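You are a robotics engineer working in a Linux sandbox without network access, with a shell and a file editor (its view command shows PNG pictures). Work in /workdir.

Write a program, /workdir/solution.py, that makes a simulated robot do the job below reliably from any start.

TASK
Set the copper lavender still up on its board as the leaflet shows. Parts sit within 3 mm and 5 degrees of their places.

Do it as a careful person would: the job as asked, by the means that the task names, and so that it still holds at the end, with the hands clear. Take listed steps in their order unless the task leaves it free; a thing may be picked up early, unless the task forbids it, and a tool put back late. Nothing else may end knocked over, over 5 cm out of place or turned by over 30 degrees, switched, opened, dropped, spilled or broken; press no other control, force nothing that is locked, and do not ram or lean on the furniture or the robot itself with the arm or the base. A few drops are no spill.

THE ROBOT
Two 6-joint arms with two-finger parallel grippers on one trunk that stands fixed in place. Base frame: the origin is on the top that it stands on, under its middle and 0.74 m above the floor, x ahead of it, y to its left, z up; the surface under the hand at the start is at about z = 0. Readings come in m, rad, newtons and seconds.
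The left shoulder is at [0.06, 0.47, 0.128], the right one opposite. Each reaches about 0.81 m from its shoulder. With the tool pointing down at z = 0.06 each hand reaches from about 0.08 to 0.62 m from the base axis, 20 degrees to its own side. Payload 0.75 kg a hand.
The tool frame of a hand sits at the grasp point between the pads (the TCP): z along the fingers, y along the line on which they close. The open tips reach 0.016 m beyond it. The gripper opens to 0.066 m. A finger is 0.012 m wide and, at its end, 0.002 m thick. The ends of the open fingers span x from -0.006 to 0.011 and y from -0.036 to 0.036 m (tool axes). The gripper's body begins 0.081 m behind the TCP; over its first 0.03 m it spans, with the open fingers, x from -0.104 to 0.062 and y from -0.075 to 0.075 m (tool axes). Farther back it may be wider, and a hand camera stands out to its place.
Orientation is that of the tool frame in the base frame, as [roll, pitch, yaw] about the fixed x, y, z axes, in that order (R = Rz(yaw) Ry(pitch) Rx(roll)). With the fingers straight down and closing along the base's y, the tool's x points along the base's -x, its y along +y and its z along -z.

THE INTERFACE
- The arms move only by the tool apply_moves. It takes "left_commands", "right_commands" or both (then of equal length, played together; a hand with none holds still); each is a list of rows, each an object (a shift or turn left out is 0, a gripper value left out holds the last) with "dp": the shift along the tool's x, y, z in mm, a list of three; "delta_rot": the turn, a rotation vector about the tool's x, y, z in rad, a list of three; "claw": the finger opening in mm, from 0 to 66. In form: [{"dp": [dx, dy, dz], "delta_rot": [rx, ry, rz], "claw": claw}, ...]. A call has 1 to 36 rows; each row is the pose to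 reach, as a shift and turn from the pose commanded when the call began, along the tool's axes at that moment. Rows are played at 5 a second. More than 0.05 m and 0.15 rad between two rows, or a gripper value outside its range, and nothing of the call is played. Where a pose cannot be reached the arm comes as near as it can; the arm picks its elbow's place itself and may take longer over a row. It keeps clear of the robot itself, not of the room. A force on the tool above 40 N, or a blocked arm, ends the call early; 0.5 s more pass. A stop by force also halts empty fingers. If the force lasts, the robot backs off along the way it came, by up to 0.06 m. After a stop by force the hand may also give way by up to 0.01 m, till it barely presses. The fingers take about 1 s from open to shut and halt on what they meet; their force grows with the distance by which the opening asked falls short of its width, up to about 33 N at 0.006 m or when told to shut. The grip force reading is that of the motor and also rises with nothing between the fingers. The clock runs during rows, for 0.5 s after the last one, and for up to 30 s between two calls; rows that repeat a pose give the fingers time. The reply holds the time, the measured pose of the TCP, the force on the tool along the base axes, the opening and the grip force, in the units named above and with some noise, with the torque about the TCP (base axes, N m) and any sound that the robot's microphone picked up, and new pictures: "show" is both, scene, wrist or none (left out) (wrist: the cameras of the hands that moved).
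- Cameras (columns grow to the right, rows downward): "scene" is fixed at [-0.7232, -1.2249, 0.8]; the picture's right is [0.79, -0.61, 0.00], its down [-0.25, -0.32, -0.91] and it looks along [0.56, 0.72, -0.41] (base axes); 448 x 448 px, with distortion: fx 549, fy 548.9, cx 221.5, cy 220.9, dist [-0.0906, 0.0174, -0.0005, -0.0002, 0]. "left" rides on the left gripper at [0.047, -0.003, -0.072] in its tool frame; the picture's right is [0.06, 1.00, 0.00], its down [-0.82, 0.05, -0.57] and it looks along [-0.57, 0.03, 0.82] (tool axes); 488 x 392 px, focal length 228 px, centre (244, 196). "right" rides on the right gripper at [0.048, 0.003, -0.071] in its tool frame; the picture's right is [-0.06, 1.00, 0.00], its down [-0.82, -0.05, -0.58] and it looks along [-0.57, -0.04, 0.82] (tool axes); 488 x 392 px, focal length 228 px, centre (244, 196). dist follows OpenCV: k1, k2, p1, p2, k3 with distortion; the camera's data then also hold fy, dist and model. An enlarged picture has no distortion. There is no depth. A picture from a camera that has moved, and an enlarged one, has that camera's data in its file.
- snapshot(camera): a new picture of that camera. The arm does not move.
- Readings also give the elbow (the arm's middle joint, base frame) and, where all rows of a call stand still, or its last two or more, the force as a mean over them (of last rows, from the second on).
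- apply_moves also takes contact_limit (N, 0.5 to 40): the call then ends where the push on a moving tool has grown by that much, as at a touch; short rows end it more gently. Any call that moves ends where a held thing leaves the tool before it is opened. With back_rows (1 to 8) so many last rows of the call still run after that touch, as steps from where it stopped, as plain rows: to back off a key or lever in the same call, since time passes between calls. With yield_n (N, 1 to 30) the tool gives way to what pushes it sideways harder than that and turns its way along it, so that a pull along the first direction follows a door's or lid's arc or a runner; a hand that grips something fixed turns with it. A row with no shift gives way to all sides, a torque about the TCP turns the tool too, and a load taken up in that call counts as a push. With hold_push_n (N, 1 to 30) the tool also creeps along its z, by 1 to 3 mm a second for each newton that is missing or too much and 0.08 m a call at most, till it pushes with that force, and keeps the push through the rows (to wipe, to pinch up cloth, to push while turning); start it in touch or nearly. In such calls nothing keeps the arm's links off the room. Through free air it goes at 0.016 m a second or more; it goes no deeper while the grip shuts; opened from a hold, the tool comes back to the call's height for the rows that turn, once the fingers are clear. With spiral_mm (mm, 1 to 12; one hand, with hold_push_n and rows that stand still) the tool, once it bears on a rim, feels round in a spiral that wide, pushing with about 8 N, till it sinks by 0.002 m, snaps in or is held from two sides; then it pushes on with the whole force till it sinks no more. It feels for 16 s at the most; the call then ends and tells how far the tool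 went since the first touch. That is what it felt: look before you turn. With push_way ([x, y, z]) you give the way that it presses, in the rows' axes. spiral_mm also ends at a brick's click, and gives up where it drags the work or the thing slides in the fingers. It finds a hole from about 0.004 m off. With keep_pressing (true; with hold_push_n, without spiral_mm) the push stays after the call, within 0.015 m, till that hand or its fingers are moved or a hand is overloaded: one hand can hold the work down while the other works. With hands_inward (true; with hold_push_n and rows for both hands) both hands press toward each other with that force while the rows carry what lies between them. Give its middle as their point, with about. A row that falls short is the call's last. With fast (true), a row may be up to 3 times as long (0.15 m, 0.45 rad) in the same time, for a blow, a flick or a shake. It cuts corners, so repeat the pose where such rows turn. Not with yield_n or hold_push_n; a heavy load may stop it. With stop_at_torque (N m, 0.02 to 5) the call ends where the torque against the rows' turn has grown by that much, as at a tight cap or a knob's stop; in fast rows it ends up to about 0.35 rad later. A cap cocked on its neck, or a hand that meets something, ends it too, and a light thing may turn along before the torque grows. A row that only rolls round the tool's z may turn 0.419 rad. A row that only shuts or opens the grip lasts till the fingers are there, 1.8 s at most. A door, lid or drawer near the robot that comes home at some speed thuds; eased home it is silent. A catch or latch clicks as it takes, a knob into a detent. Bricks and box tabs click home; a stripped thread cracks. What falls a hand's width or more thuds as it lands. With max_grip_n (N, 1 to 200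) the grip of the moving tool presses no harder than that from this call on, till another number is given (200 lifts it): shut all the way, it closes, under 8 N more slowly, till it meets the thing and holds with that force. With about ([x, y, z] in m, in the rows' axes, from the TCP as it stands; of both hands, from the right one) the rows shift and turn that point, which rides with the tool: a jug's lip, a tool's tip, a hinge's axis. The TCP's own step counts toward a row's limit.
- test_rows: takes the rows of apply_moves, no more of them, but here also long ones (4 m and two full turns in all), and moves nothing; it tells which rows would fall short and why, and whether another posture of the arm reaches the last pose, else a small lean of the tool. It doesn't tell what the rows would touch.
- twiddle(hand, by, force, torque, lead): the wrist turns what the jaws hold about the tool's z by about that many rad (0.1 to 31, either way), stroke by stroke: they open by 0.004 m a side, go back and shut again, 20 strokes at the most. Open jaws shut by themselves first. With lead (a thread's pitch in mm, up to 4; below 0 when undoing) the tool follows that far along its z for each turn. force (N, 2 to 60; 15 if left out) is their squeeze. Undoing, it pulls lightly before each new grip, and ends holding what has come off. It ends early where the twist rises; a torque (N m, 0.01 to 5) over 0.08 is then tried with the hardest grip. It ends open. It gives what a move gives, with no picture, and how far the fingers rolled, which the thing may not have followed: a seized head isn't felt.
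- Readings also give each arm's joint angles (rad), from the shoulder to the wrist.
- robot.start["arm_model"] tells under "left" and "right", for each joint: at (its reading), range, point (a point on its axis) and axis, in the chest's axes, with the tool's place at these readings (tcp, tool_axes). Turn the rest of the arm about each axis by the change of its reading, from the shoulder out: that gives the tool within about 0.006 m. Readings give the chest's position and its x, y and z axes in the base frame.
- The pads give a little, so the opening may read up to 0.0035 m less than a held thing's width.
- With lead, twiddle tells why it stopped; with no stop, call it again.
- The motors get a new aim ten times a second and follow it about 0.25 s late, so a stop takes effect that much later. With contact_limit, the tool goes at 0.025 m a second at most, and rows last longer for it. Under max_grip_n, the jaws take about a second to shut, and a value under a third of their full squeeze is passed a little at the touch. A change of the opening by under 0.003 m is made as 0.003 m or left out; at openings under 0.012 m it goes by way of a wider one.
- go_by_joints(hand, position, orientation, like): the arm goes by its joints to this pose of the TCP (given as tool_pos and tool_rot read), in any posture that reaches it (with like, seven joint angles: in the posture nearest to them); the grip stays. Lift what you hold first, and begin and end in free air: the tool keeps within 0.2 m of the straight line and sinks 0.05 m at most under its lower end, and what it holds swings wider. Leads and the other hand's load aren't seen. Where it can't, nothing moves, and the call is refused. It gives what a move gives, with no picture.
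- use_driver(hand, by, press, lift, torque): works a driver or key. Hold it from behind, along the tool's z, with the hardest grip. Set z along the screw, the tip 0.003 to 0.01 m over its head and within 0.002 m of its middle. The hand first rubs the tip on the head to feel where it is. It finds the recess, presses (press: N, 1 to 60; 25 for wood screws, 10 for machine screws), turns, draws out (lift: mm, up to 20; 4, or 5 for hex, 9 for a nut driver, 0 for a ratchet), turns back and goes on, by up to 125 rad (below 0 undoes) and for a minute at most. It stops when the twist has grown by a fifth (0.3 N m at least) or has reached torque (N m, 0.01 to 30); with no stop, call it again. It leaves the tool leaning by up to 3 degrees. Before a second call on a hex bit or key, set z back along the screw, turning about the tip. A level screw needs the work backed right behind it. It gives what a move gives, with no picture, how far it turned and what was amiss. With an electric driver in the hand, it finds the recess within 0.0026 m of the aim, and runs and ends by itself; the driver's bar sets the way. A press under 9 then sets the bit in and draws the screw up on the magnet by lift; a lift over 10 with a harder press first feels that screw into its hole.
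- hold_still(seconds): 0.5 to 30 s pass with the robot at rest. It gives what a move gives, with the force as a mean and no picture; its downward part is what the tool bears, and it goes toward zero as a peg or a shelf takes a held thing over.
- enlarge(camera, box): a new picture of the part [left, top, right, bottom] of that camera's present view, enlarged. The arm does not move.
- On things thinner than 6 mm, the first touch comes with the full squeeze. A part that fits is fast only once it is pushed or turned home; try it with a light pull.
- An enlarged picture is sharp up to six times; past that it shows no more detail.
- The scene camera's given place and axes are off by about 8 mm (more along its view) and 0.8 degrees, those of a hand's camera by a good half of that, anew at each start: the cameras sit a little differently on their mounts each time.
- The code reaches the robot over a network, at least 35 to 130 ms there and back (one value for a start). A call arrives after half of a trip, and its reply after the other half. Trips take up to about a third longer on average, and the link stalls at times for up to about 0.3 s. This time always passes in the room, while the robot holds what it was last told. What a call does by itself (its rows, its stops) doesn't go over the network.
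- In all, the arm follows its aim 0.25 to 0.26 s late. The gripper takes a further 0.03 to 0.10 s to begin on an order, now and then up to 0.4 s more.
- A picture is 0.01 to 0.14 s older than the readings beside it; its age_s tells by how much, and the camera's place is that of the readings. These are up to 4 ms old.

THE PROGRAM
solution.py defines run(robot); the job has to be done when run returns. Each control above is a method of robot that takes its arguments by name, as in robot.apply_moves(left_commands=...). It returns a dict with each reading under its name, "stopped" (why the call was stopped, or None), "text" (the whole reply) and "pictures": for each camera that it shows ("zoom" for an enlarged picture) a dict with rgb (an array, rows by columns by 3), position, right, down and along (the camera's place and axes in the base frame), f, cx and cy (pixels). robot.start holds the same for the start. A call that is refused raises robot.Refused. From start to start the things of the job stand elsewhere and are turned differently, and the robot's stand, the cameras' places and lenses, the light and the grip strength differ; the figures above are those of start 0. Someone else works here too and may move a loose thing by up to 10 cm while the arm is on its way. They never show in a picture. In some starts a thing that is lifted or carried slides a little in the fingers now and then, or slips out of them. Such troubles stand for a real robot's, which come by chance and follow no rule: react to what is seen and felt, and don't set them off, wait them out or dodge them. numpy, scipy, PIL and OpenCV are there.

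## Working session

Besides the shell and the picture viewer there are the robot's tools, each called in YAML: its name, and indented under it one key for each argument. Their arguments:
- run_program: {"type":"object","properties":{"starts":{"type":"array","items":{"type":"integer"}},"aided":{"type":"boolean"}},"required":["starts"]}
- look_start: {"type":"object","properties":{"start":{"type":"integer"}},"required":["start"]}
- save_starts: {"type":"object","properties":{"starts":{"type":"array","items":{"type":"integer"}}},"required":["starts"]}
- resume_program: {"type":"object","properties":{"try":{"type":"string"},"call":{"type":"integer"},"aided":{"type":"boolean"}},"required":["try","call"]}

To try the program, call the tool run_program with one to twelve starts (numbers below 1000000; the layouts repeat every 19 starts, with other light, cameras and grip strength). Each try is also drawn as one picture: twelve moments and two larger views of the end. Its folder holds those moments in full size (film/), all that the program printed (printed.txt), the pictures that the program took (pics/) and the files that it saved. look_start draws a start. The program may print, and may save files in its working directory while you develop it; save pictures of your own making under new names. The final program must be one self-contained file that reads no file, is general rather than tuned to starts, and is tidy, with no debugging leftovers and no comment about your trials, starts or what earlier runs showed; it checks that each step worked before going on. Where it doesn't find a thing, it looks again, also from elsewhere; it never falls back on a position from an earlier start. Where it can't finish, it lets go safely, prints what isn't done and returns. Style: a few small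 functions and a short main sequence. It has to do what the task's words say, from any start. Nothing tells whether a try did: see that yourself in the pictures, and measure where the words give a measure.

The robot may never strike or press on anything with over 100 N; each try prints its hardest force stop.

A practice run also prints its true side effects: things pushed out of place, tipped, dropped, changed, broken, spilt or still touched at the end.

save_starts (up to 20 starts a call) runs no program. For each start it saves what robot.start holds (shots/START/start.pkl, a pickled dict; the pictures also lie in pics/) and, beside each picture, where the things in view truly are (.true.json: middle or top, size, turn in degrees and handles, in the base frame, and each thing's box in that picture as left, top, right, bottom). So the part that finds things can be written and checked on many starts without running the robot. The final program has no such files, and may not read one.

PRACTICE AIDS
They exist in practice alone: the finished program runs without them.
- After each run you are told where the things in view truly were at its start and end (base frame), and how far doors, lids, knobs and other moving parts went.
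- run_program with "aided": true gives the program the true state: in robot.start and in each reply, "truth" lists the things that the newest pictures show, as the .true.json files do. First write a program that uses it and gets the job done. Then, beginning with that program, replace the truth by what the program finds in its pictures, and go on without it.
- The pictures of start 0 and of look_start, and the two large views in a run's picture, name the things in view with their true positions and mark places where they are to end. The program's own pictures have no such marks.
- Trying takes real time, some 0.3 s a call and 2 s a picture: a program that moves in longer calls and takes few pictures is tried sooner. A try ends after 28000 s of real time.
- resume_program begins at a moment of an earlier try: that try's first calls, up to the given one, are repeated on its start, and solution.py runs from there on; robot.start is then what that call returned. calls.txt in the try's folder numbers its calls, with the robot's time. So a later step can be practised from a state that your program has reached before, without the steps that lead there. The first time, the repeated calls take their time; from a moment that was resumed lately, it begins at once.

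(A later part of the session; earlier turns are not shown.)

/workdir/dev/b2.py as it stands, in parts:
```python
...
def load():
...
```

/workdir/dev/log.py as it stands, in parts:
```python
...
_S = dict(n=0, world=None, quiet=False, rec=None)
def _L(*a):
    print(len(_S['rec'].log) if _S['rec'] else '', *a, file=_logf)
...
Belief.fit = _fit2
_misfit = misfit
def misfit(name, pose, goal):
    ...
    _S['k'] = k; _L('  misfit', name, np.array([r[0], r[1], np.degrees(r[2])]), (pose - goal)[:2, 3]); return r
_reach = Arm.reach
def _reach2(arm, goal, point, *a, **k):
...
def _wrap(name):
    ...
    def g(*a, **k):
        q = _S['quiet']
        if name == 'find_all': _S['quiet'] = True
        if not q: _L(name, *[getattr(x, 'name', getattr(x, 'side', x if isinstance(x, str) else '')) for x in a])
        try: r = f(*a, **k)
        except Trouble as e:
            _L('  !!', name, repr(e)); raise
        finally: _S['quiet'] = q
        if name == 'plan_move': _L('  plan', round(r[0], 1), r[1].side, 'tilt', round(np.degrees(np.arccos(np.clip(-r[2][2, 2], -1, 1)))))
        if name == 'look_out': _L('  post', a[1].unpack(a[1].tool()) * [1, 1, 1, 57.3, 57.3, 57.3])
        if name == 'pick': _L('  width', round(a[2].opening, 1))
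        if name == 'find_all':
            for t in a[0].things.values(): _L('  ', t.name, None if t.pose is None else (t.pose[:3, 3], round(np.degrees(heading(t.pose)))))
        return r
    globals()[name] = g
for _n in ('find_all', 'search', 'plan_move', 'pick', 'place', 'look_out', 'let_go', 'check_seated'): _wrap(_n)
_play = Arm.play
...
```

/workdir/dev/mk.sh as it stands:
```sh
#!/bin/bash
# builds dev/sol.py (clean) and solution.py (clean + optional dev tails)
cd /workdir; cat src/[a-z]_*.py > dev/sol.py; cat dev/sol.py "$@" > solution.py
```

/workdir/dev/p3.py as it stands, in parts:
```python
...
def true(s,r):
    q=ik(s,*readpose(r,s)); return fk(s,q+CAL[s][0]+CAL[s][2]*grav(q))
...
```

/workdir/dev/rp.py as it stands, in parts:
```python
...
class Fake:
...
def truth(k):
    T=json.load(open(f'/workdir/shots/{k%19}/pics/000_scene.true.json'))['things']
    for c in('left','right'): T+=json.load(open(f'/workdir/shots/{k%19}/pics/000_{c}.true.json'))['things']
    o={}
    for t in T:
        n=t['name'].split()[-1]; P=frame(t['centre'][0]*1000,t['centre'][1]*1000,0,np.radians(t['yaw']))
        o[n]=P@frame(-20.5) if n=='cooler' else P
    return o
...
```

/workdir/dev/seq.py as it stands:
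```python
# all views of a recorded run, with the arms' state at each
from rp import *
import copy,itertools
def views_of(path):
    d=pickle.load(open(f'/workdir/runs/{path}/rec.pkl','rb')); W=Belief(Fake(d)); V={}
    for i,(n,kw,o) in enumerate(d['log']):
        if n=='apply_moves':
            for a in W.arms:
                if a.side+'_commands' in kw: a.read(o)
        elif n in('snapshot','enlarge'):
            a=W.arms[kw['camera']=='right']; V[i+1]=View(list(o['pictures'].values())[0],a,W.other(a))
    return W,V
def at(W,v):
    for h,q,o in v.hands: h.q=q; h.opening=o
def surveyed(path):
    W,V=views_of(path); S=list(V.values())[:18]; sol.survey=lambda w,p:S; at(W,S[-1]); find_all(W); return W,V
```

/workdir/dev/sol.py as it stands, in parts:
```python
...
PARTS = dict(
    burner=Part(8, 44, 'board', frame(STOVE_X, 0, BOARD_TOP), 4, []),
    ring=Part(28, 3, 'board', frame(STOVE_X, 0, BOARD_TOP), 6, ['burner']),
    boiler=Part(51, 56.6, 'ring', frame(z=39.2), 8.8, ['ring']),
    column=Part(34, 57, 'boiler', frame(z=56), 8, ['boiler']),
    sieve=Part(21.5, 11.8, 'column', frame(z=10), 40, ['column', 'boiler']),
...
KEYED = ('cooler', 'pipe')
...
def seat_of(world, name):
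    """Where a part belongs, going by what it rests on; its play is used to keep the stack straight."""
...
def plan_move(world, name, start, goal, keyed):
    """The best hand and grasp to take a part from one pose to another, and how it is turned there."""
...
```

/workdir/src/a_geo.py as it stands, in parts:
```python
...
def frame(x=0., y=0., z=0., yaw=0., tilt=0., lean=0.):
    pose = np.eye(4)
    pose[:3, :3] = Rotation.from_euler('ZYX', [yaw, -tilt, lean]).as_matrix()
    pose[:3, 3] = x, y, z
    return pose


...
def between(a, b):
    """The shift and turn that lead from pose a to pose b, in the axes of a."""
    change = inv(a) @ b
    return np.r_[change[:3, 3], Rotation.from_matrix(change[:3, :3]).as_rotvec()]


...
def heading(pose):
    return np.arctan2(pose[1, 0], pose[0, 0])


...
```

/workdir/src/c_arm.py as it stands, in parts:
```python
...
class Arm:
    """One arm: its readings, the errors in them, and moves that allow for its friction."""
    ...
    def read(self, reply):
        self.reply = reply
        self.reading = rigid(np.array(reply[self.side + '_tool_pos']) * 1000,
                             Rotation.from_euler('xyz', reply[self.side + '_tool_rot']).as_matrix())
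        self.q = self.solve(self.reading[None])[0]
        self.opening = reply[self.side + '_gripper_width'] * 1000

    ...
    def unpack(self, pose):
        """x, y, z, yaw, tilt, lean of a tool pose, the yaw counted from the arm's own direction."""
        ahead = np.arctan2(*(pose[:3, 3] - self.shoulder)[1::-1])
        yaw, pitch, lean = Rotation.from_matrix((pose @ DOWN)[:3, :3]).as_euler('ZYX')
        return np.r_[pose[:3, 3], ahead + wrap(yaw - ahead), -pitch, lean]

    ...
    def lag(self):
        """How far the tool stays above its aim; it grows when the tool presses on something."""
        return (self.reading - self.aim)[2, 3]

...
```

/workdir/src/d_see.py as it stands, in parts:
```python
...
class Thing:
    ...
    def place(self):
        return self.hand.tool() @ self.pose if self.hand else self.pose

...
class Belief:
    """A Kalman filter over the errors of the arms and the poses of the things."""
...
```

```bash
cd /workdir && python3 - <<'E'
s=open('dev/log.py').read()
a=s.index('_misfit = misfit'); b=s.index('_reach = Arm.reach')
s=s[:a]+'''_seated = seated
def seated(thing, goal, within):
    r = _seated(thing, goal, within); pose = thing.place()
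    e = between(goal, pose @ frame(yaw=0 if thing.name in KEYED else heading(inv(pose) @ goal)))
    _L('  seated', thing.name, r, e[:3], np.degrees(e[3:]).round(1), 'lag', round(thing.hand.lag(), 1) if thing.hand else ''); return r
'''+s[b:]
s=s.replace("for _n in ('find_all', 'search', 'plan_move', 'pick', 'place', 'look_out', 'let_go', 'check_seated'): _wrap(_n)",
"for _n in ('find_all', 'search', 'plan_move', 'plan_stopover', 'pick', 'place', 'look_out', 'look_round', 'survey', 'let_go', 'set_down', 'free_hands', 'inspect', 'move_part', 'lower'): _wrap(_n)")
s=s.replace("if name == 'find_all': _S['quiet'] = True","if name in ('find_all', 'plan_stopover'): _S['quiet'] = True")
s=s.replace("if name == 'plan_move': _L(","if name == 'search': _L('  found', a[1].name, a[1].pose[:3, 3], a[1].pose[:3, 2], round(np.degrees(heading(a[1].pose))))\n        if name == 'plan_stopover': _L('  stopover', r[0][:3, 3], round(r[1].cost, 1), r[1].arm.side)\n        if name == 'plan_move' and not q: _L(")
open('dev/log.py','w').write(s)
E
bash dev/mk.sh dev/log.py dev/rec.py && cd dev && python3 -c "import sol" && ls ../runs | tail -15 && cat > t10.py <<'E'
# planner on the true layouts
from rp import *
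import sys
d=pickle.load(open('/workdir/runs/018_start38/rec.pkl','rb'))
for k in map(int,sys.argv[1:]):
    W=Belief(Fake(d)); T=truth(k); t=time.process_time()
    for n,p in T.items():
        if n in W.things: W.things[n].pose=p
    W.things['holder'].pose=T['pipe']
    W.things['leaflet'].pose=T['leaflet']@frame(-96)
    print(k,end=' ')
    for n in PARTS:
        goal=seat_of(W,n); c,arm,g,turn=plan_move(W,n,W.things[n].pose,goal,n in KEYED)
        a=arm.unpack(W.things[n].pose@g); b=arm.unpack(goal@turn@g)
        print(f'{n[:4]} {c:.1f}{arm.side[0]} t{np.degrees(a[4]):.0f} l{np.degrees(a[5]):.0f} {np.degrees(a[3]):.0f}>{np.degrees(b[3]):.0f}',end=' | ')
        W.things[n].pose=goal@turn
    print(round(time.process_time()-t))
E
nproc; python3 -c "
from rp import *
for k in (0,1,3): print({n:(p[:2,3].round(),round(np.degrees(heading(p)))) for n,p in truth(k).items()})"
```

```text
015_start25
016_start0
016_start25
017_start0
017_start25
018_start38
018_start40
018_start43
018_start44
018_start45
018_start46
018_start47
018_start48
018_start49
018_start50
2
{'burner': (array([150., 131.]), -56), 'ring': (array([139., 240.]), 81), 'boiler': (array([385., 163.]), -178), 'column': (array([221., 362.]), -93), 'sieve': (array([386.,  -1.]), -153), 'head': (array([438., 325.]), -102), 'flask': (array([ 144., -172.]), -168), 'cooler': (array([  22., -311.]), 45), 'pipe': (array([ 422., -245.]), -83), 'holder': (array([ 422., -245.]), -83), 'leaflet': (array([599.,  25.]), -89)}
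{'burner': (array([374., 455.]), 91), 'ring': (array([225., 300.]), 140), 'boiler': (array([379., 351.]), 102), 'column': (array([250., 459.]), 76), 'sieve': (array([484., 198.]), 77), 'head': (array([669., 422.]), 57), 'flask': (array([182., -88.]), -89), 'cooler': (array([143.,  95.]), 40), 'pipe': (array([ 399., -245.]), -65), 'holder': (array([ 399., -245.]), -65), 'leaflet': (array([699., 100.]), -90)}
{'burner': (array([278., 543.]), -81), 'ring': (array([221., 388.]), -115), 'boiler': (array([509.,  77.]), 97), 'column': (array([486., 483.]), -53), 'sieve': (array([255., 162.]), 127), 'head': (array([368., 413.]), -35), 'flask': (array([198.,  46.]), 105), 'cooler': (array([262., -77.]), -159), 'pipe': (array([ 463., -123.]), -106), 'holder': (array([ 463., -123.]), -106), 'leaflet': (array([687.,  17.]), -94)}
```

```bash
cd /workdir/dev && python3 -c "
import json
for k in (0,3):
  j=json.load(open(f'/workdir/shots/{k}/pics/000_scene.true.json')); print(j.keys())
  for t in j['things']: print(t)
  for kk in j:
    if kk!='things': print(kk,j[kk])
" | cut -c1-260; ls ../shots; ls ../runs/018_start38 | head -20
```

```text
dict_keys(['time_s', 'things'])
{'name': 'spirit burner', 'centre': [0.15, 0.131, 0.016], 'size': [0.044, 0.044, 0.031], 'yaw': -56.0, 'tilt': 0, 'foot_top_z': [0.0, 0.031], 'box': [177, 237, 190, 249]}
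{'name': 'iron stove ring', 'centre': [0.139, 0.24, 0.024], 'size': [0.08, 0.08, 0.048], 'yaw': 81.0, 'tilt': 0, 'foot_top_z': [0.0, 0.048], 'box': [151, 218, 175, 240]}
{'name': 'copper boiler', 'centre': [0.385, 0.163, 0.032], 'size': [0.092, 0.092, 0.064], 'yaw': -178.0, 'tilt': 0, 'foot_top_z': [0.0, 0.064], 'box': [221, 205, 247, 229]}
{'name': 'copper column', 'centre': [0.221, 0.362, 0.025], 'size': [0.057, 0.057, 0.05], 'yaw': -93.0, 'tilt': 0, 'foot_top_z': [0.0, 0.05], 'box': [156, 203, 173, 219]}
{'name': 'lavender sieve', 'centre': [0.386, -0.001, 0.017], 'size': [0.049, 0.049, 0.034], 'yaw': -153.0, 'tilt': 0, 'foot_top_z': [0.0, 0.034], 'box': [259, 231, 272, 243]}
{'name': 'copper onion head', 'centre': [0.438, 0.325, 0.031], 'size': [0.065, 0.065, 0.062], 'yaw': -102.0, 'tilt': 0, 'foot_top_z': [0.0, 0.062], 'box': [210, 191, 227, 210]}
{'name': 'blue glass flask', 'centre': [0.144, -0.172, 0.02], 'size': [0.042, 0.042, 0.039], 'yaw': -168.0, 'tilt': 0, 'foot_top_z': [0.0, 0.039], 'box': [233, 270, 248, 287]}
{'name': 'copper cooler', 'centre': [0.036, -0.297, 0.046], 'size': [0.111, 0.07, 0.093], 'yaw': 45.0, 'tilt': 0, 'foot_top_z': [-0.001, 0.093], 'box': [223, 287, 253, 328]}
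{'name': 'swan neck pipe', 'centre': [0.422, -0.245, 0.077], 'size': [0.158, 0.018, 0.118], 'yaw': -83.0, 'tilt': 0, 'foot_top_z': [0.018, 0.136], 'box': [308, 219, 350, 265]}
{'name': 'pipe holder', 'centre': [0.422, -0.245, 0.045], 'size': [0.19, 0.06, 0.089], 'yaw': -83.0, 'tilt': 0, 'foot_top_z': [0.0, 0.089], 'box': [306, 231, 358, 279]}
{'name': 'leaflet', 'centre': [0.599, 0.025, 0.133], 'size': [0.42, 0.193, 0.265], 'yaw': -89.0, 'tilt': 0, 'foot_top_z': [0.0, 0.265], 'box': [246, 136, 369, 250]}
time_s 0.0
dict_keys(['time_s', 'things'])
{'name': 'spirit burner', 'centre': [0.278, 0.543, 0.016], 'size': [0.044, 0.044, 0.031], 'yaw': -81.0, 'tilt': 0, 'foot_top_z': [0.0, 0.031], 'box': [183, 295, 200, 310]}
{'name': 'iron stove ring', 'centre': [0.221, 0.388, 0.024], 'size': [0.08, 0.08, 0.048], 'yaw': -115.0, 'tilt': 0, 'foot_top_z': [0.0, 0.048], 'box': [213, 269, 243, 294]}
{'name': 'copper boiler', 'centre': [0.509, 0.077, 0.032], 'size': [0.092, 0.092, 0.064], 'yaw': 97.0, 'tilt': 0, 'foot_top_z': [0.0, 0.064], 'box': [152, 236, 179, 259]}
{'name': 'copper column', 'centre': [0.486, 0.483, 0.025], 'size': [0.057, 0.057, 0.05], 'yaw': -53.0, 'tilt': 0, 'foot_top_z': [0.0, 0.05], 'box': [112, 272, 133, 296]}
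{'name': 'lavender sieve', 'centre': [0.255, 0.162, 0.017], 'size': [0.049, 0.049, 0.034], 'yaw': 127.0, 'tilt': 0, 'foot_top_z': [0.0, 0.034], 'box': [226, 256, 242, 270]}
{'name': 'copper onion head', 'centre': [0.368, 0.413, 0.031], 'size': [0.065, 0.065, 0.062], 'yaw': -35.0, 'tilt': 0, 'foot_top_z': [0.0, 0.062], 'box': [161, 265, 185, 291]}
{'name': 'blue glass flask', 'centre': [0.198, 0.046, 0.02], 'size': [0.042, 0.042, 0.039], 'yaw': 105.0, 'tilt': 0, 'foot_top_z': [0.0, 0.039], 'box': [252, 247, 264, 261]}
{'name': 'copper cooler', 'centre': [0.243, -0.084, 0.046], 'size': [0.111, 0.07, 0.093], 'yaw': -159.0, 'tilt': 0, 'foot_top_z': [-0.001, 0.093], 'box': [236, 223, 267, 252]}
{'name': 'swan neck pipe', 'centre': [0.463, -0.123, 0.077], 'size': [0.158, 0.018, 0.118], 'yaw': -106.0, 'tilt': 0, 'foot_top_z': [0.018, 0.136], 'box': [182, 211, 207, 233]}
{'name': 'pipe holder', 'centre': [0.463, -0.123, 0.045], 'size': [0.19, 0.06, 0.089], 'yaw': -106.0, 'tilt': 0, 'foot_top_z': [0.0, 0.089], 'box': [176, 223, 208, 250]}
{'name': 'leaflet', 'centre': [0.687, 0.017, 0.133], 'size': [0.42, 0.193, 0.265], 'yaw': -94.0, 'tilt': 0, 'foot_top_z': [0.0, 0.265], 'box': [68, 169, 170, 266]}
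time_s 0.0
0
1
10
11
12
13
14
15
16
17
18
2
3
4
5
6
7
8
9
calls.txt
film
film.png
log.txt
ov
pics
printed.txt
rec.pkl
solution.py
```

```bash
cd /workdir/dev && cat > t10.py <<'E'
# survey replay + planner
from seq import *
import sys
for k in map(int,sys.argv[1:]):
    t=time.process_time(); W,V=surveyed(f'018_start{k}'); T=truth(k)
    print(k,k%19,'board',W.things['board'].pose[:2,3].round(),round(np.degrees(heading(W.things['board'].pose))),[ (n[:3],None if W.things[n].pose is None else (W.things[n].pose-T[n])[:2,3].round().astype(int).tolist()) for n in PARTS],round(time.process_time()-t))
    pickle.dump(W,open(f'w{k}.pkl','wb'))
    for n in PARTS:
        if W.things[n].pose is None: W.things[n].pose=T[n]
        goal=seat_of(W,n); c,arm,g,turn=plan_move(W,n,W.things[n].pose,goal,n in KEYED)
        a=arm.unpack(W.things[n].pose@g); b=arm.unpack(goal@turn@g)
        print(f'{n[:4]} {c:.1f}{arm.side[0]} t{np.degrees(a[4]):.0f} l{np.degrees(a[5]):.0f} {np.degrees(a[3]):.0f}>{np.degrees(b[3]):.0f}',end=' | ')
        W.things[n].pose=goal@turn
    print(round(time.process_time()-t))
E
export OMP_NUM_THREADS=1; (python3 t10.py 38 40 43 44 45 > /tmp/o1 2>&1 & python3 t10.py 46 47 48 49 50 > /tmp/o2 2>&1; wait); cat /tmp/o1 /tmp/o2
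```

```text
38 0 board [274. -53.] -91 [('bur', [7, 0]), ('rin', [8, 1]), ('boi', [9, -3]), ('col', [11, -1]), ('sie', [9, -6]), ('hea', [11, -5]), ('fla', [6, -2]), ('coo', [1, -1]), ('pip', [2, -5])] 8
burn 0.0l t0 l0 -70>-61 | ring 0.0l t0 l-0 -60>-61 | boil 0.0l t-0 l0 -40>-61 | colu 0.0l t-0 l0 -30>-61 | siev 0.1l t10 l-0 -50>-61 | head 0.0l t5 l0 -20>-61 | flas 0.0r t5 l0 70>89 | cool 0.0r t-0 l0 154>19 | pipe 0.3r t10 l-0 96>89 | 10
40 2 board [263.   0.] -90 [('bur', [-6, -1]), ('rin', [-7, 0]), ('boi', [-8, 1]), ('col', [-8, 1]), ('sie', [-8, 2]), ('hea', [-8, 2]), ('fla', [-4, 0]), ('coo', [-4, 3]), ('pip', [-4, 0])] 7
burn 0.0l t-0 l0 -80>-60 | ring 0.0l t0 l-0 -50>-60 | boil 0.0l t-0 l-0 -80>-60 | colu 0.0l t-0 l-0 -30>-60 | siev 0.0l t-0 l0 -60>-60 | head 0.0l t0 l-0 -0>-60 | flas 0.0r t5 l0 80>90 | cool 0.1r t0 l-0 44>-10 | pipe 1.0r t22 l-0 75>90 | 10
43 5 board [375. -50.] -90 [('bur', [3, 1]), ('rin', [8, -4]), ('boi', [9, -1]), ('col', [3, 1]), ('sie', [1, 2]), ('hea', [8, 5]), ('fla', [4, -3]), ('coo', [6, -2]), ('pip', [7, -3])] 7
burn 0.0l t0 l-0 -40>-50 | ring 0.0l t0 l-0 -70>-50 | boil 0.3l t15 l-0 -40>-50 | colu 0.1l t10 l0 -40>-50 | siev 0.1l t10 l0 -20>-50 | head 0.3l t15 l-0 -10>-50 | flas 0.1r t5 l0 70>90 | cool 0.0r t0 l-0 37>50 | pipe 1.0r t16 l-19 70>88 | 9
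44 6 board [270. -52.] -90 [('bur', [-1, -3]), ('rin', [-2, -1]), ('boi', [-1, -5]), ('col', [0, -2]), ('sie', [1, 0]), ('hea', [-1, -1]), ('fla', [-1, 0]), ('coo', [0, -3]), ('pip', [0, -2])] 7
burn 0.0l t0 l0 -80>-60 | ring 0.0l t-0 l0 -40>-60 | boil 0.0l t0 l0 -80>-60 | colu 0.0l t-0 l-0 -50>-60 | siev 0.0l t0 l0 -30>-60 | head 0.0l t5 l0 -40>-60 | flas 0.0r t5 l0 80>90 | cool 0.2r t0 l-0 125>-30 | pipe 0.3r t10 l0 83>90 | 10
45 7 board [371. -52.] -90 [('bur', [3, -2]), ('rin', [2, -3]), ('boi', [0, 2]), ('col', [2, -3]), ('sie', [5, -3]), ('hea', [3, -2]), ('fla', [3, -3]), ('coo', [2, -3]), ('pip', [0, -2])] 8
burn 0.0l t0 l0 -30>-50 | ring 0.0l t-0 l0 -70>-50 | boil 0.0l t5 l-0 -80>-50 | colu 0.1l t5 l0 -60>-50 | siev 0.1l t10 l0 -30>-50 | head 0.3l t15 l0 -30>-50 | flas 0.5r t15 l0 20>100 | cool 0.0r t-0 l-0 57>40 | pipe 1.1r t16 l-19 73>87 | 9
46 8 board [326. -49.] -90 [('bur', [7, 2]), ('rin', [7, 4]), ('boi', [8, 2]), ('col', [5, 2]), ('sie', [8, 0]), ('hea', [5, -1]), ('fla', [5, 3]), ('coo', [4, 4]), ('pip', [5, 2])] 8
burn 0.0l t0 l0 -20>-60 | ring 0.0l t-0 l-0 -50>-50 | boil 0.0l t0 l0 -40>-60 | colu 0.0l t-0 l0 -70>-60 | siev 0.0l t5 l0 -20>-60 | head 0.9r t25 l-0 40>60 | flas 0.1r t5 l0 30>90 | cool 0.1r t0 l-0 18>110 | pipe 0.7r t16 l0 91>90 | 10
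47 9 board [322.  -2.] -90 [('bur', [4, -1]), ('rin', [2, 0]), ('boi', [7, -2]), ('col', [6, -4]), ('sie', [4, -3]), ('hea', [3, 0]), ('fla', [4, -1]), ('coo', [0, -3]), ('pip', [1, -2])] 7
burn 0.0l t0 l0 -40>-50 | ring 0.0l t0 l-0 -100>-60 | boil 0.0l t-0 l0 -40>-50 | colu 0.0l t-0 l0 -20>-50 | siev 0.3l t10 l-0 -50>-50 | head 0.0l t0 l0 -60>-50 | flas 0.0r t5 l-0 70>90 | cool 0.1r t-0 l-0 92>-20 | pipe 1.4r t16 l-19 73>87 | 9
48 10 board [375.  46.] -91 [('bur', [9, -3]), ('rin', [6, -2]), ('boi', [7, -6]), ('col', [7, -3]), ('sie', [8, -1]), ('hea', [8, -4]), ('fla', [8, -3]), ('coo', [3, -5]), ('pip', [4, -7])] 7
burn 0.0l t0 l-0 -0>-51 | ring 0.0l t-0 l0 -60>-51 | boil 0.5l t20 l-0 -30>-51 | colu 0.0l t-0 l0 -20>-51 | siev 0.0l t5 l0 -70>-51 | head 0.0l t-0 l0 -10>-51 | flas 0.0r t5 l-0 70>89 | cool 0.4r t15 l-0 115>39 | pipe 2.8r t33 l-22 95>94 | 9
49 11 board [367. -96.] -90 [('bur', [0, 6]), ('rin', [-3, 6]), ('boi', [-3, 5]), ('col', [-2, 6]), ('sie', [0, 5]), ('hea', [-2, 6]), ('fla', [2, 4]), ('coo', [-1, 1]), ('pip', [0, 3])] 8
burn 0.5l t20 l0 -40>-60 | ring 0.0l t0 l0 -50>-30 | boil 0.1r t10 l-0 70>60 | colu 0.3l t15 l-0 -20>-60 | siev 0.5r t20 l-0 40>60 | head 0.7l t25 l-0 -40>-60 | flas 0.1r t5 l0 10>90 | cool 0.1r t0 l-0 3>100 | pipe 0.6r t-12 l0 -62>-90 | 10
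Traceback (most recent call last):
  File "/workdir/dev/t10.py", line 6, in <module>
    print(k,k%19,'board',W.things['board'].pose[:2,3].round(),round(np.degrees(heading(W.things['board'].pose))),[ (n[:3],None if W.things[n].pose is None else (W.things[n].pose-T[n])[:2,3].round().astype(int).tolist()) for n in PARTS],round(time.process_time()-t))
                                                                                                                                                                                  ~^^^
KeyError: 'head'
```

run_program:
  starts: [39,41,42,51,52,53,54,55,56,50,40,43]
  aided: true

```text
start 39: the program ran to its end; ended at 634 s after 318 calls; force stops 0; side effects: none; picture: runs/019_start39/film.png
truly, at the start (base frame, m): spirit burner middle [0.374, 0.455, 0.016], turned 91.0 degrees; iron stove ring middle [0.225, 0.3, 0.024], turned 140.0 degrees; copper boiler middle [0.379, 0.351, 0.032], turned 102.0 degrees; copper column middle [0.25, 0.459, 0.025], turned 76.0 degrees; lavender sieve middle [0.484, 0.198, 0.017], turned 77.0 degrees; copper onion head middle [0.669, 0.422, 0.031], turned 57.0 degrees; blue glass flask middle [0.182, -0.088, 0.02], turned -89.0 degrees; copper cooler middle [0.159, 0.108, 0.046], turned 40.0 degrees; swan neck pipe middle [0.399, -0.245, 0.077], turned -65.0 degrees; pipe holder middle [0.399, -0.245, 0.045], turned -65.0 degrees
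truly, at the end (base frame, m): spirit burner middle [0.371, 0.195, 0.03], turned 111.0 degrees; iron stove ring middle [0.37, 0.194, 0.038], turned 139.0 degrees; copper boiler middle [0.37, 0.195, 0.085], turned 82.0 degrees; copper column middle [0.37, 0.196, 0.134], turned 37.0 degrees; copper onion head middle [0.371, 0.196, 0.182], turned 16.0 degrees; blue glass flask middle [0.371, -0.017, 0.034], turned -68.0 degrees; copper cooler middle [0.37, 0.035, 0.108], turned -89.0 degrees; swan neck pipe middle [0.37, 0.126, 0.201], turned -90.0 degrees; pipe holder middle [0.399, -0.245, 0.045], turned -65.0 degrees
the still is set up
real s 705 cpu 37 calls 318

start 41: the program ran to its end; ended at 665 s after 334 calls; force stops 0; side effects: none; picture: runs/019_start41/film.png
truly, at the start (base frame, m): spirit burner middle [0.278, 0.543, 0.016], turned -81.0 degrees; iron stove ring middle [0.221, 0.388, 0.024], turned -115.0 degrees; copper boiler middle [0.509, 0.077, 0.032], turned 97.0 degrees; copper column middle [0.486, 0.483, 0.025], turned -53.0 degrees; lavender sieve middle [0.255, 0.162, 0.017], turned 127.0 degrees; copper onion head middle [0.368, 0.413, 0.031], turned -35.0 degrees; blue glass flask middle [0.198, 0.046, 0.02], turned 105.0 degrees; copper cooler middle [0.243, -0.084, 0.046], turned -159.0 degrees; swan neck pipe middle [0.463, -0.123, 0.077], turned -106.0 degrees; pipe holder middle [0.463, -0.123, 0.045], turned -106.0 degrees; leaflet middle [0.687, 0.017, 0.133], turned -94.0 degrees
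truly, at the end (base frame, m): spirit burner middle [0.37, 0.196, 0.03], turned -141.0 degrees; iron stove ring middle [0.371, 0.194, 0.038], turned -126.0 degrees; copper boiler middle [0.371, 0.194, 0.085], turned 97.0 degrees; copper column middle [0.371, 0.195, 0.134], turned -92.0 degrees; copper onion head middle [0.371, 0.195, 0.182], turned -67.0 degrees; blue glass flask middle [0.371, -0.017, 0.034], turned 125.0 degrees; copper cooler middle [0.37, 0.034, 0.108], turned -91.0 degrees; swan neck pipe middle [0.371, 0.125, 0.201], turned -90.0 degrees; pipe holder middle [0.461, -0.122, 0.045], turned -106.0 degrees
the still is set up
real s 719 cpu 34 calls 334

start 42: the program ran to its end; ended at 703 s after 352 calls; force stops 0; side effects: none; picture: runs/019_start42/film.png
truly, at the start (base frame, m): spirit burner middle [0.16, 0.308, 0.016], turned -58.0 degrees; iron stove ring middle [0.252, 0.457, 0.024], turned -19.0 degrees; copper boiler middle [0.176, 0.141, 0.032], turned -85.0 degrees; copper column middle [0.37, 0.488, 0.025], turned -43.0 degrees; lavender sieve middle [0.256, 0.322, 0.017], turned 34.0 degrees; copper onion head middle [0.408, 0.387, 0.031], turned 162.0 degrees; blue glass flask middle [0.115, 0.038, 0.02], turned -11.0 degrees; copper cooler middle [0.464, 0.056, 0.046], turned 91.0 degrees; swan neck pipe middle [0.447, -0.174, 0.077], turned -125.0 degrees; pipe holder middle [0.447, -0.174, 0.045], turned -125.0 degrees
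truly, at the end (base frame, m): spirit burner middle [0.32, 0.195, 0.03], turned -48.0 degrees; iron stove ring middle [0.32, 0.195, 0.038], turned -67.0 degrees; copper boiler middle [0.32, 0.195, 0.085], turned -64.0 degrees; copper column middle [0.32, 0.195, 0.134], turned -93.0 degrees; copper onion head middle [0.32, 0.196, 0.182], turned 127.0 degrees; copper cooler middle [0.32, 0.035, 0.108], turned -90.0 degrees; swan neck pipe middle [0.32, 0.126, 0.201], turned -90.0 degrees; pipe holder middle [0.447, -0.177, 0.045], turned -125.0 degrees
the left hand has no clear way
the still is set up
real s 759 cpu 38 calls 352

start 51: the program ran to its end; ended at 689 s after 344 calls; force stops 0; side effects: none; picture: runs/019_start51/film.png
truly, at the start (base frame, m): spirit burner middle [0.151, 0.103, 0.016], turned -8.0 degrees; iron stove ring middle [0.317, 0.48, 0.024], turned -38.0 degrees; copper boiler middle [0.483, 0.019, 0.032], turned -33.0 degrees; copper column middle [0.313, 0.286, 0.025], turned 72.0 degrees; lavender sieve middle [0.238, 0.019, 0.017], turned 86.0 degrees; copper onion head middle [0.216, 0.349, 0.031], turned 118.0 degrees; blue glass flask middle [0.407, -0.205, 0.02], turned -143.0 degrees; copper cooler middle [0.252, -0.285, 0.046], turned 101.0 degrees; swan neck pipe middle [0.508, -0.252, 0.077], turned -91.0 degrees; pipe holder middle [0.508, -0.252, 0.045], turned -91.0 degrees; leaflet middle [0.683, 0.031, 0.133], turned -89.0 degrees
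truly, at the end (base frame, m): spirit burner middle [0.37, 0.144, 0.03], turned 21.0 degrees; iron stove ring middle [0.37, 0.144, 0.038], turned -87.0 degrees; copper boiler middle [0.37, 0.144, 0.085], turned -48.0 degrees; copper column middle [0.37, 0.145, 0.134], turned 69.0 degrees; copper onion head middle [0.37, 0.146, 0.182], turned 115.0 degrees; blue glass flask middle [0.37, -0.068, 0.034], turned -113.0 degrees; copper cooler middle [0.37, -0.015, 0.108], turned -90.0 degrees; swan neck pipe middle [0.37, 0.076, 0.201], turned -90.0 degrees; pipe holder middle [0.506, -0.252, 0.045], turned -91.0 degrees
the still is set up
real s 736 cpu 35 calls 344

start 52: the program ran to its end; ended at 595 s after 314 calls; force stops 0; side effects: none; picture: runs/019_start52/film.png
truly, at the start (base frame, m): spirit burner middle [0.328, 0.348, 0.016], turned 118.0 degrees; iron stove ring middle [0.12, 0.188, 0.024], turned 88.0 degrees; copper boiler middle [0.161, 0.021, 0.032], turned -87.0 degrees; copper column middle [0.298, 0.478, 0.025], turned -31.0 degrees; lavender sieve middle [0.374, 0.228, 0.017], turned 19.0 degrees; copper onion head middle [0.183, 0.324, 0.031], turned -98.0 degrees; blue glass flask middle [0.241, -0.243, 0.02], turned -128.0 degrees; copper cooler middle [0.086, -0.153, 0.046], turned 90.0 degrees; swan neck pipe middle [0.38, -0.266, 0.077], turned -114.0 degrees; pipe holder middle [0.38, -0.266, 0.045], turned -114.0 degrees; leaflet middle [0.619, 0.122, 0.133], turned -83.0 degrees
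truly, at the end (base frame, m): spirit burner middle [0.319, 0.095, 0.03], turned 87.0 degrees; iron stove ring middle [0.32, 0.095, 0.038], turned 105.0 degrees; copper boiler middle [0.32, 0.096, 0.085], turned -59.0 degrees; copper column middle [0.32, 0.096, 0.134], turned -80.0 degrees; copper onion head middle [0.32, 0.097, 0.182], turned -106.0 degrees; blue glass flask middle [0.32, -0.117, 0.034], turned -87.0 degrees; copper cooler middle [0.32, -0.065, 0.108], turned -90.0 degrees; swan neck pipe middle [0.32, 0.026, 0.201], turned -90.0 degrees; pipe holder middle [0.379, -0.266, 0.045], turned -114.0 degrees
the still is set up
real s 654 cpu 34 calls 314

start 53: the program ran to its end; ended at 776 s after 388 calls; force stops 1, the hardest at 40 N; side effects: none; picture: runs/019_start53/film.png
truly, at the start (base frame, m): spirit burner middle [0.232, -0.019, 0.016], turned 6.0 degrees; iron stove ring middle [0.18, 0.346, 0.024], turned -10.0 degrees; copper boiler middle [0.199, 0.187, 0.032], turned -29.0 degrees; copper column middle [0.301, 0.307, 0.025], turned 31.0 degrees; lavender sieve middle [0.524, 0.063, 0.017], turned -37.0 degrees; copper onion head middle [0.461, 0.366, 0.031], turned -132.0 degrees; blue glass flask middle [0.122, -0.034, 0.02], turned 126.0 degrees; copper cooler middle [0.349, -0.177, 0.046], turned 21.0 degrees; swan neck pipe middle [0.488, -0.258, 0.077], turned -103.0 degrees; pipe holder middle [0.488, -0.258, 0.045], turned -103.0 degrees; leaflet middle [0.694, 0.072, 0.133], turned -91.0 degrees
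truly, at the end (base frame, m): iron stove ring middle [0.369, 0.144, 0.038], turned -1.0 degrees; copper boiler middle [0.368, 0.144, 0.085], turned -19.0 degrees; copper column middle [0.368, 0.144, 0.134], turned 15.0 degrees; copper onion head middle [0.368, 0.145, 0.182], turned -172.0 degrees; blue glass flask middle [0.37, -0.066, 0.034], turned 118.0 degrees; copper cooler middle [0.37, -0.015, 0.108], turned -90.0 degrees; swan neck pipe middle [0.369, 0.075, 0.201], turned -89.0 degrees; pipe holder middle [0.485, -0.256, 0.045], turned -103.0 degrees
the sieve is not seated yet
the left arm was stopped: stopped in row 16 (left hand): the force on the tool passed its limit at 40 N (the readings are from after the stop); the commanded pose is now the measured one
the still is set up
real s 1022 cpu 39 calls 388

start 54: the program ran to its end; ended at 688 s after 340 calls; force stops 0; side effects: none; picture: runs/019_start54/film.png
truly, at the start (base frame, m): spirit burner middle [0.204, 0.265, 0.016], turned -144.0 degrees; iron stove ring middle [0.159, 0.123, 0.024], turned 124.0 degrees; copper boiler middle [0.345, 0.48, 0.032], turned -53.0 degrees; copper column middle [0.047, 0.17, 0.025], turned 18.0 degrees; lavender sieve middle [0.349, 0.3, 0.017], turned -107.0 degrees; copper onion head middle [0.443, 0.298, 0.031], turned -94.0 degrees; blue glass flask middle [0.401, -0.175, 0.02], turned 173.0 degrees; copper cooler middle [0.172, -0.066, 0.046], turned -40.0 degrees; swan neck pipe middle [0.493, -0.196, 0.077], turned -85.0 degrees; pipe holder middle [0.493, -0.196, 0.045], turned -85.0 degrees; leaflet middle [0.668, 0.041, 0.133], turned -92.0 degrees
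truly, at the end (base frame, m): spirit burner middle [0.371, 0.144, 0.03], turned -133.0 degrees; iron stove ring middle [0.37, 0.145, 0.038], turned 154.0 degrees; copper boiler middle [0.37, 0.145, 0.085], turned -103.0 degrees; copper column middle [0.37, 0.145, 0.134], turned 58.0 degrees; copper onion head middle [0.37, 0.146, 0.182], turned -123.0 degrees; blue glass flask middle [0.37, -0.067, 0.034], turned -56.0 degrees; copper cooler middle [0.37, -0.015, 0.108], turned -90.0 degrees; swan neck pipe middle [0.37, 0.076, 0.201], turned -90.0 degrees; pipe holder middle [0.492, -0.195, 0.045], turned -85.0 degrees
the still is set up
real s 738 cpu 35 calls 340

start 55: the program ran to its end; ended at 679 s after 347 calls; force stops 0; side effects: none; picture: runs/019_start55/film.png
truly, at the start (base frame, m): spirit burner middle [0.195, 0.04, 0.016], turned -90.0 degrees; iron stove ring middle [0.082, 0.279, 0.024], turned -98.0 degrees; copper boiler middle [0.265, 0.249, 0.032], turned 10.0 degrees; copper column middle [0.454, 0.225, 0.025], turned 67.0 degrees; lavender sieve middle [0.35, 0.398, 0.017], turned -73.0 degrees; copper onion head middle [0.539, 0.338, 0.031], turned -105.0 degrees; blue glass flask middle [0.221, -0.031, 0.02], turned -76.0 degrees; copper cooler middle [0.31, -0.404, 0.046], turned -54.0 degrees; swan neck pipe middle [0.422, -0.355, 0.077], turned -90.0 degrees; leaflet middle [0.582, -0.084, 0.133], turned -86.0 degrees; pipe holder middle [0.422, -0.355, 0.045], turned -90.0 degrees
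truly, at the end (base frame, m): spirit burner middle [0.321, 0.044, 0.03], turned -81.0 degrees; iron stove ring middle [0.32, 0.046, 0.038], turned -72.0 degrees; copper boiler middle [0.319, 0.046, 0.085], turned -1.0 degrees; copper column middle [0.319, 0.045, 0.134], turned 15.0 degrees; copper onion head middle [0.32, 0.046, 0.182], turned -158.0 degrees; blue glass flask middle [0.321, -0.167, 0.034], turned -165.0 degrees; copper cooler middle [0.32, -0.115, 0.108], turned -91.0 degrees; swan neck pipe middle [0.32, -0.024, 0.201], turned -90.0 degrees; pipe holder middle [0.42, -0.355, 0.045], turned -90.0 degrees
the still is set up
real s 757 cpu 38 calls 347

start 56: the program ran to its end; ended at 705 s after 350 calls; force stops 0; side effects: none; picture: runs/019_start56/film.png
truly, at the start (base frame, m): spirit burner middle [0.447, 0.102, 0.016], turned -131.0 degrees; iron stove ring middle [0.136, 0.053, 0.024], turned 152.0 degrees; copper boiler middle [0.144, 0.286, 0.032], turned 54.0 degrees; copper column middle [0.464, 0.009, 0.025], turned 116.0 degrees; lavender sieve middle [0.448, 0.31, 0.017], turned -125.0 degrees; copper onion head middle [0.568, 0.335, 0.031], turned 173.0 degrees; blue glass flask middle [0.24, -0.274, 0.02], turned -171.0 degrees; copper cooler middle [0.286, -0.369, 0.046], turned -155.0 degrees; swan neck pipe middle [0.426, -0.27, 0.077], turned -74.0 degrees; pipe holder middle [0.426, -0.27, 0.045], turned -74.0 degrees; leaflet middle [0.639, -0.019, 0.133], turned -88.0 degrees
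truly, at the end (base frame, m): iron stove ring middle [0.321, 0.095, 0.038], turned 170.0 degrees; copper boiler middle [0.32, 0.094, 0.085], turned 63.0 degrees; copper column middle [0.32, 0.095, 0.134], turned 115.0 degrees; copper onion head middle [0.321, 0.095, 0.182], turned 131.0 degrees; blue glass flask middle [0.319, -0.117, 0.034], turned -169.0 degrees; copper cooler middle [0.32, -0.065, 0.108], turned -90.0 degrees; swan neck pipe middle [0.32, 0.025, 0.201], turned -90.0 degrees; pipe holder middle [0.425, -0.269, 0.045], turned -74.0 degrees
the burner is not where it was
the still is set up
real s 752 cpu 36 calls 350

start 50: the program ran to its end; ended at 658 s after 333 calls; force stops 0; side effects: none; picture: runs/019_start50/film.png
truly, at the start (base frame, m): spirit burner middle [0.225, 0.282, 0.016], turned 4.0 degrees; iron stove ring middle [0.097, 0.164, 0.024], turned 80.0 degrees; copper boiler middle [0.517, 0.097, 0.032], turned 39.0 degrees; copper column middle [0.366, 0.268, 0.025], turned -83.0 degrees; lavender sieve middle [0.594, 0.261, 0.017], turned -95.0 degrees; copper onion head middle [0.189, 0.014, 0.031], turned -12.0 degrees; blue glass flask middle [0.244, -0.26, 0.02], turned -168.0 degrees; copper cooler middle [0.192, -0.104, 0.046], turned 33.0 degrees; swan neck pipe middle [0.49, -0.395, 0.077], turned -120.0 degrees; pipe holder middle [0.49, -0.395, 0.045], turned -120.0 degrees; leaflet middle [0.714, -0.094, 0.133], turned -91.0 degrees
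truly, at the end (base frame, m): iron stove ring middle [0.37, 0.044, 0.038], turned 109.0 degrees; copper boiler middle [0.37, 0.044, 0.085], turned 28.0 degrees; copper column middle [0.37, 0.045, 0.134], turned -103.0 degrees; copper onion head middle [0.37, 0.045, 0.182], turned 8.0 degrees; blue glass flask middle [0.369, -0.167, 0.034], turned -128.0 degrees; copper cooler middle [0.37, -0.116, 0.108], turned -90.0 degrees; swan neck pipe middle [0.37, -0.025, 0.201], turned -90.0 degrees; pipe holder middle [0.49, -0.394, 0.045], turned -121.0 degrees
the still is set up
real s 725 cpu 35 calls 333

start 40: the program ran to its end; ended at 688 s after 285 calls; force stops 0; side effects: none; picture: runs/019_start40/film.png
truly, at the start (base frame, m): spirit burner middle [0.124, -0.054, 0.016], turned 117.0 degrees; iron stove ring middle [0.205, 0.239, 0.024], turned 22.0 degrees; copper boiler middle [0.16, 0.104, 0.032], turned 69.0 degrees; copper column middle [0.311, 0.32, 0.025], turned -95.0 degrees; lavender sieve middle [0.365, 0.236, 0.017], turned -137.0 degrees; copper onion head middle [0.415, 0.473, 0.031], turned -152.0 degrees; blue glass flask middle [0.124, -0.178, 0.02], turned -105.0 degrees; copper cooler middle [0.574, -0.277, 0.046], turned -36.0 degrees; swan neck pipe middle [0.373, -0.35, 0.077], turned -105.0 degrees; pipe holder middle [0.373, -0.35, 0.045], turned -105.0 degrees; leaflet middle [0.535, 0.08, 0.133], turned -87.0 degrees
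truly, at the end (base frame, m): spirit burner middle [0.269, 0.095, 0.03], turned 136.0 degrees; iron stove ring middle [0.262, 0.255, 0.024], turned 22.0 degrees; copper boiler middle [0.16, 0.104, 0.032], turned 69.0 degrees; copper column middle [0.311, 0.32, 0.025], turned -95.0 degrees; lavender sieve middle [0.365, 0.236, 0.017], turned -137.0 degrees; copper onion head middle [0.415, 0.473, 0.031], turned -152.0 degrees; blue glass flask middle [0.124, -0.178, 0.02], turned -105.0 degrees; copper cooler middle [0.57, -0.277, 0.046], turned -36.0 degrees; swan neck pipe middle [0.373, -0.35, 0.077], turned -105.0 degrees; pipe holder middle [0.373, -0.35, 0.045], turned -105.0 degrees
the ring is not where it was
the burner cannot be gripped where it is
the burner cannot be gripped where it is
the burner is not where it was
  return _methods._mean(a, axis=axis, dtype=dtype,
  ret = um.true_divide(
the right hand has no clear way
the burner is not where it was
the burner cannot be gripped where it is
the burner is not where it was
the burner is not where it was
the burner cannot be gripped where it is
not set up: burner, ring, boiler, column, sieve, head, flask, cooler, pipe
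real s 634 cpu 109 calls 285

start 43: the program ran to its end; ended at 1418 s after 764 calls; force stops 1, the hardest at 40 N; side effects: none; picture: runs/019_start43/film.png
truly, at the start (base frame, m): spirit burner middle [0.224, 0.34, 0.016], turned 82.0 degrees; iron stove ring middle [0.125, 0.065, 0.024], turned 178.0 degrees; copper boiler middle [0.518, 0.08, 0.032], turned 115.0 degrees; copper column middle [0.34, 0.26, 0.025], turned 99.0 degrees; lavender sieve middle [0.366, 0.38, 0.017], turned -54.0 degrees; copper onion head middle [0.549, 0.333, 0.031], turned 93.0 degrees; blue glass flask middle [0.203, -0.052, 0.02], turned -45.0 degrees; copper cooler middle [0.272, -0.253, 0.046], turned -103.0 degrees; swan neck pipe middle [0.455, -0.292, 0.077], turned -107.0 degrees; pipe holder middle [0.455, -0.292, 0.045], turned -107.0 degrees; leaflet middle [0.704, -0.099, 0.133], turned -88.0 degrees
truly, at the end (base frame, m): iron stove ring middle [0.371, 0.045, 0.038], turned -164.0 degrees; copper boiler middle [0.372, 0.044, 0.085], turned 105.0 degrees; copper column middle [0.372, 0.044, 0.134], turned 61.0 degrees; lavender sieve middle [0.373, 0.043, 0.136], turned -119.0 degrees; copper onion head middle [0.549, 0.333, 0.031], turned 93.0 degrees; blue glass flask middle [0.203, -0.052, 0.02], turned -45.0 degrees; copper cooler middle [0.272, -0.253, 0.046], turned -103.0 degrees; swan neck pipe middle [0.455, -0.292, 0.077], turned -107.0 degrees; pipe holder middle [0.455, -0.292, 0.045], turned -107.0 degrees
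the sieve is not seated yet
the left arm was stopped: stopped in row 3 (left hand): the force on the tool passed its limit at 40 N (the readings are from after the stop); the commanded pose is now the measured one
the sieve is not where it was
  return _methods._mean(a, axis=axis, dtype=dtype,
  ret = um.true_divide(
the sieve was not found
the boiler cannot be gripped where it is
the ring is not where it was
the left arm was stopped: stopped in row 4 (left hand): the arm was blocked; the commanded pose is now the measured one
the burner is not where it was
the burner is not where it was
the burner cannot be gripped where it is
the left arm was stopped: stopped in row 1 (left hand): the arm was blocked (arm near the robot's body); the commanded pose is now the measured one
not set up: burner, ring, boiler, column, sieve, head, flask, cooler, pipe
real s 1439 cpu 227 calls 764
```

```bash
cd /workdir/runs && sed -n '14,120p' 019_start40/log.txt | cut -c1-170
```

```text
38    fingers None
38 move_part  burner 
38 plan_move  burner   
38   plan 0.0 left tilt 0
38 pick  burner left 
42   fit burner 0.99 at [116.44 -54.84   0.03] d [-1.57  0.44  0.03] [-0. -0. -0.]
44   reach 2 [-2.5 -1.7  2.6] [-0.5  0.3 -1.7] turn [-1.3 -0.2  0.5]
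45   fit burner 1.0 at [116.36 -54.74   0.04] d [-0.07  0.09  0.01] [ 0. -0. -0.]
48   reach 3 [ 0.3 -0.7  2.6] [-0.7  0.7  0.4] [-0.7 -0.1  0. ] turn [-1.  -0.3  0.5]
49   fit burner 0.99 at [116.2  -54.67   0.04] d [-0.16  0.07  0.01] [0. 0. 0.]
51   width 41.9
51 place  burner 
52 look_out  right   
54   post [ 134.52 -130.14  114.4    60.48   35.16   -1.11]
56   fit burner 0.96 at [259.56  93.    43.8 ] d [-0.62  0.95  1.09] [ 0.8  0.6 -0. ]
58   reach 2 [-0.4 -2.5  3.5] [-0.8 -1.2  0.7] turn [-0.  -0.5 -0.4]
60   fit burner 0.98 at [262.46  93.25  28.19] d [-0.06 -0.78 -0.54] [-0.3  0.   0. ]
61   reach 1 [ 0.3 -0.5  1. ] turn [-0.3 -0.5 -0.3]
61 lower  burner 
64   fit burner 0.98 at [263.09  94.84  14.41] d [-0.26 -0.15  0.04] [0.7 0.1 0. ]
64   seated burner True [ 0.05 -0.19  0.41] [ 0.2 -0.4 -0. ] lag 9.7
64 let_go  left  
69   fit burner 0.96 at [262.48  94.67  14.36] d [-0.14 -0.17 -0.57] [-0.9  0.7 -0. ]
69   seated burner True [ 0.19 -0.52  0.36] [ 0.3 -0.4 -0. ] lag 
69 move_part  ring 
69 plan_move  ring   
69   plan 0.0 left tilt 0
69 pick  ring left 
71   TRUTH ring [205. 239.  24.] -> [262. 255.  24.] 22.0 {'tilt': 0, 'foot_top_z': [0.0, 0.048]}
73   fit ring 0.16 at [198.   237.92  -0.01] d [ 0. -0. -0.] [-0.  0.  0.]
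74   !! pick Trouble('the ring is not where it was')
74   !! move_part Trouble('the ring is not where it was')
74 free_hands 
76 search  ring
76 look_round  
76 look_out  left    
78   post [121.27 237.3  159.74   0.17  33.88  -0.73]
78 look_out  left    
80   post [ 274.64  237.39  156.42 -179.67   32.94   -0.06]
80 look_out  left    
82   post [189.85 312.97 158.53 -85.18  33.92   0.37]
82   fit ring 0.98 at [254.11 255.57  -0.03] d [-0.89  0.57 -0.03] [-0.  -0.1  0. ]
82   found ring [254.11 255.57  -0.03] [-0.  0.  1.] 0
82 inspect 
82 search  burner
82 look_round  
83 look_out  left    
85   post [196.41 140.08 160.1  -36.35  33.73   0.04]
85 look_out  left    
87   post [ 335.52   93.49  152.46 -179.4    33.07   -0.86]
87 look_out  left    
89   post [219.36  26.43 155.77  59.62  33.52  -0.56]
89   fit burner 0.91 at [ 511.15 -149.36   -0.  ] d [ 1.15  0.64 -0.  ] [-0.  0.  0.]
89   found burner [ 511.15 -149.36   -0.  ] [0. 0. 1.] 0
89   seated burner False [246.15 246.23 -14.  ] [-0. -0.  0.] lag 
89 move_part  burner 
89 plan_move  burner   
89   plan 108.3 right tilt 35
89 plan_stopover  burner 
89   !! plan_stopover Trouble('the burner cannot be gripped where it is')
89   !! move_part Trouble('the burner cannot be gripped where it is')
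89 free_hands 
90 search  burner
90 look_round  
90 look_out  right    
92   post [ 474.3  -214.24  155.34   59.96   32.53   -0.25]
92 look_out  right    
94   post [ 395.63 -149.77  199.43    0.54   32.65   -0.54]
94 look_out  right    
96   post [ 532.92 -218.83  153.32  107.81   32.7     0.27]
96   fit burner 0.94 at [ 428.14 -316.02   21.65] d [-0.35  6.02  1.48] [16.4 -0.4 -1.1]
96   found burner [ 428.14 -316.02   21.65] [-0.83 -0.56 -0.01] -83
96 move_part  burner 
96 plan_move  burner   
96   plan 109.5 right tilt 45
96 plan_stopover  burner 
96   !! plan_stopover Trouble('the burner cannot be gripped where it is')
96   !! move_part Trouble('the burner cannot be gripped where it is')
96 free_hands 
97 search  burner
97 look_round  
97 look_out  right    
99   post [ 498.39 -346.97  156.89  155.55   32.89    0.22]
99 look_out  right    
101   post [ 314.14 -293.17  200.54  -12.04   33.13    0.05]
101 look_out  right    
103   post [ 415.67 -199.1   199.04  -83.49   32.94    0.25]
103   fit burner 0.91 at [ 748.92 -262.73   -0.01] d [ 3.92  2.27 -0.01] [ 0. -0. -0.]
103   found burner [ 748.92 -262.73   -0.01] [-0. -0.  1.] 0
103 move_part  burner 
103 plan_move  burner   
103   plan 3.4 right tilt 45
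103 pick  burner right 
106   fit burner 0.21 at [ 748.92 -262.73   -0.  ] d [ 0. -0.  0.] [-0.  0. -0.]
107   !! pick Trouble('the burner is not where it was')
107   !! move_part Trouble('the burner is not where it was')
107 free_hands 
108 search  burner
108 look_round  
108 look_out  right    
110   post [ 677.72 -279.11  155.37   12.03   32.94    0.1 ]
110 look_out  right    
112   post [ 685.71 -304.54  155.8    35.87   32.45    0.35]
112 look_out  right    
114   post [ 687.49 -305.9   156.18   36.     32.72    0.27]
114   fit burner 0.7 at [723.01  23.62  22.19] d [ 0.19  0.12 -0.07] [-0.1  0.  -1.2]
114 survey  
```

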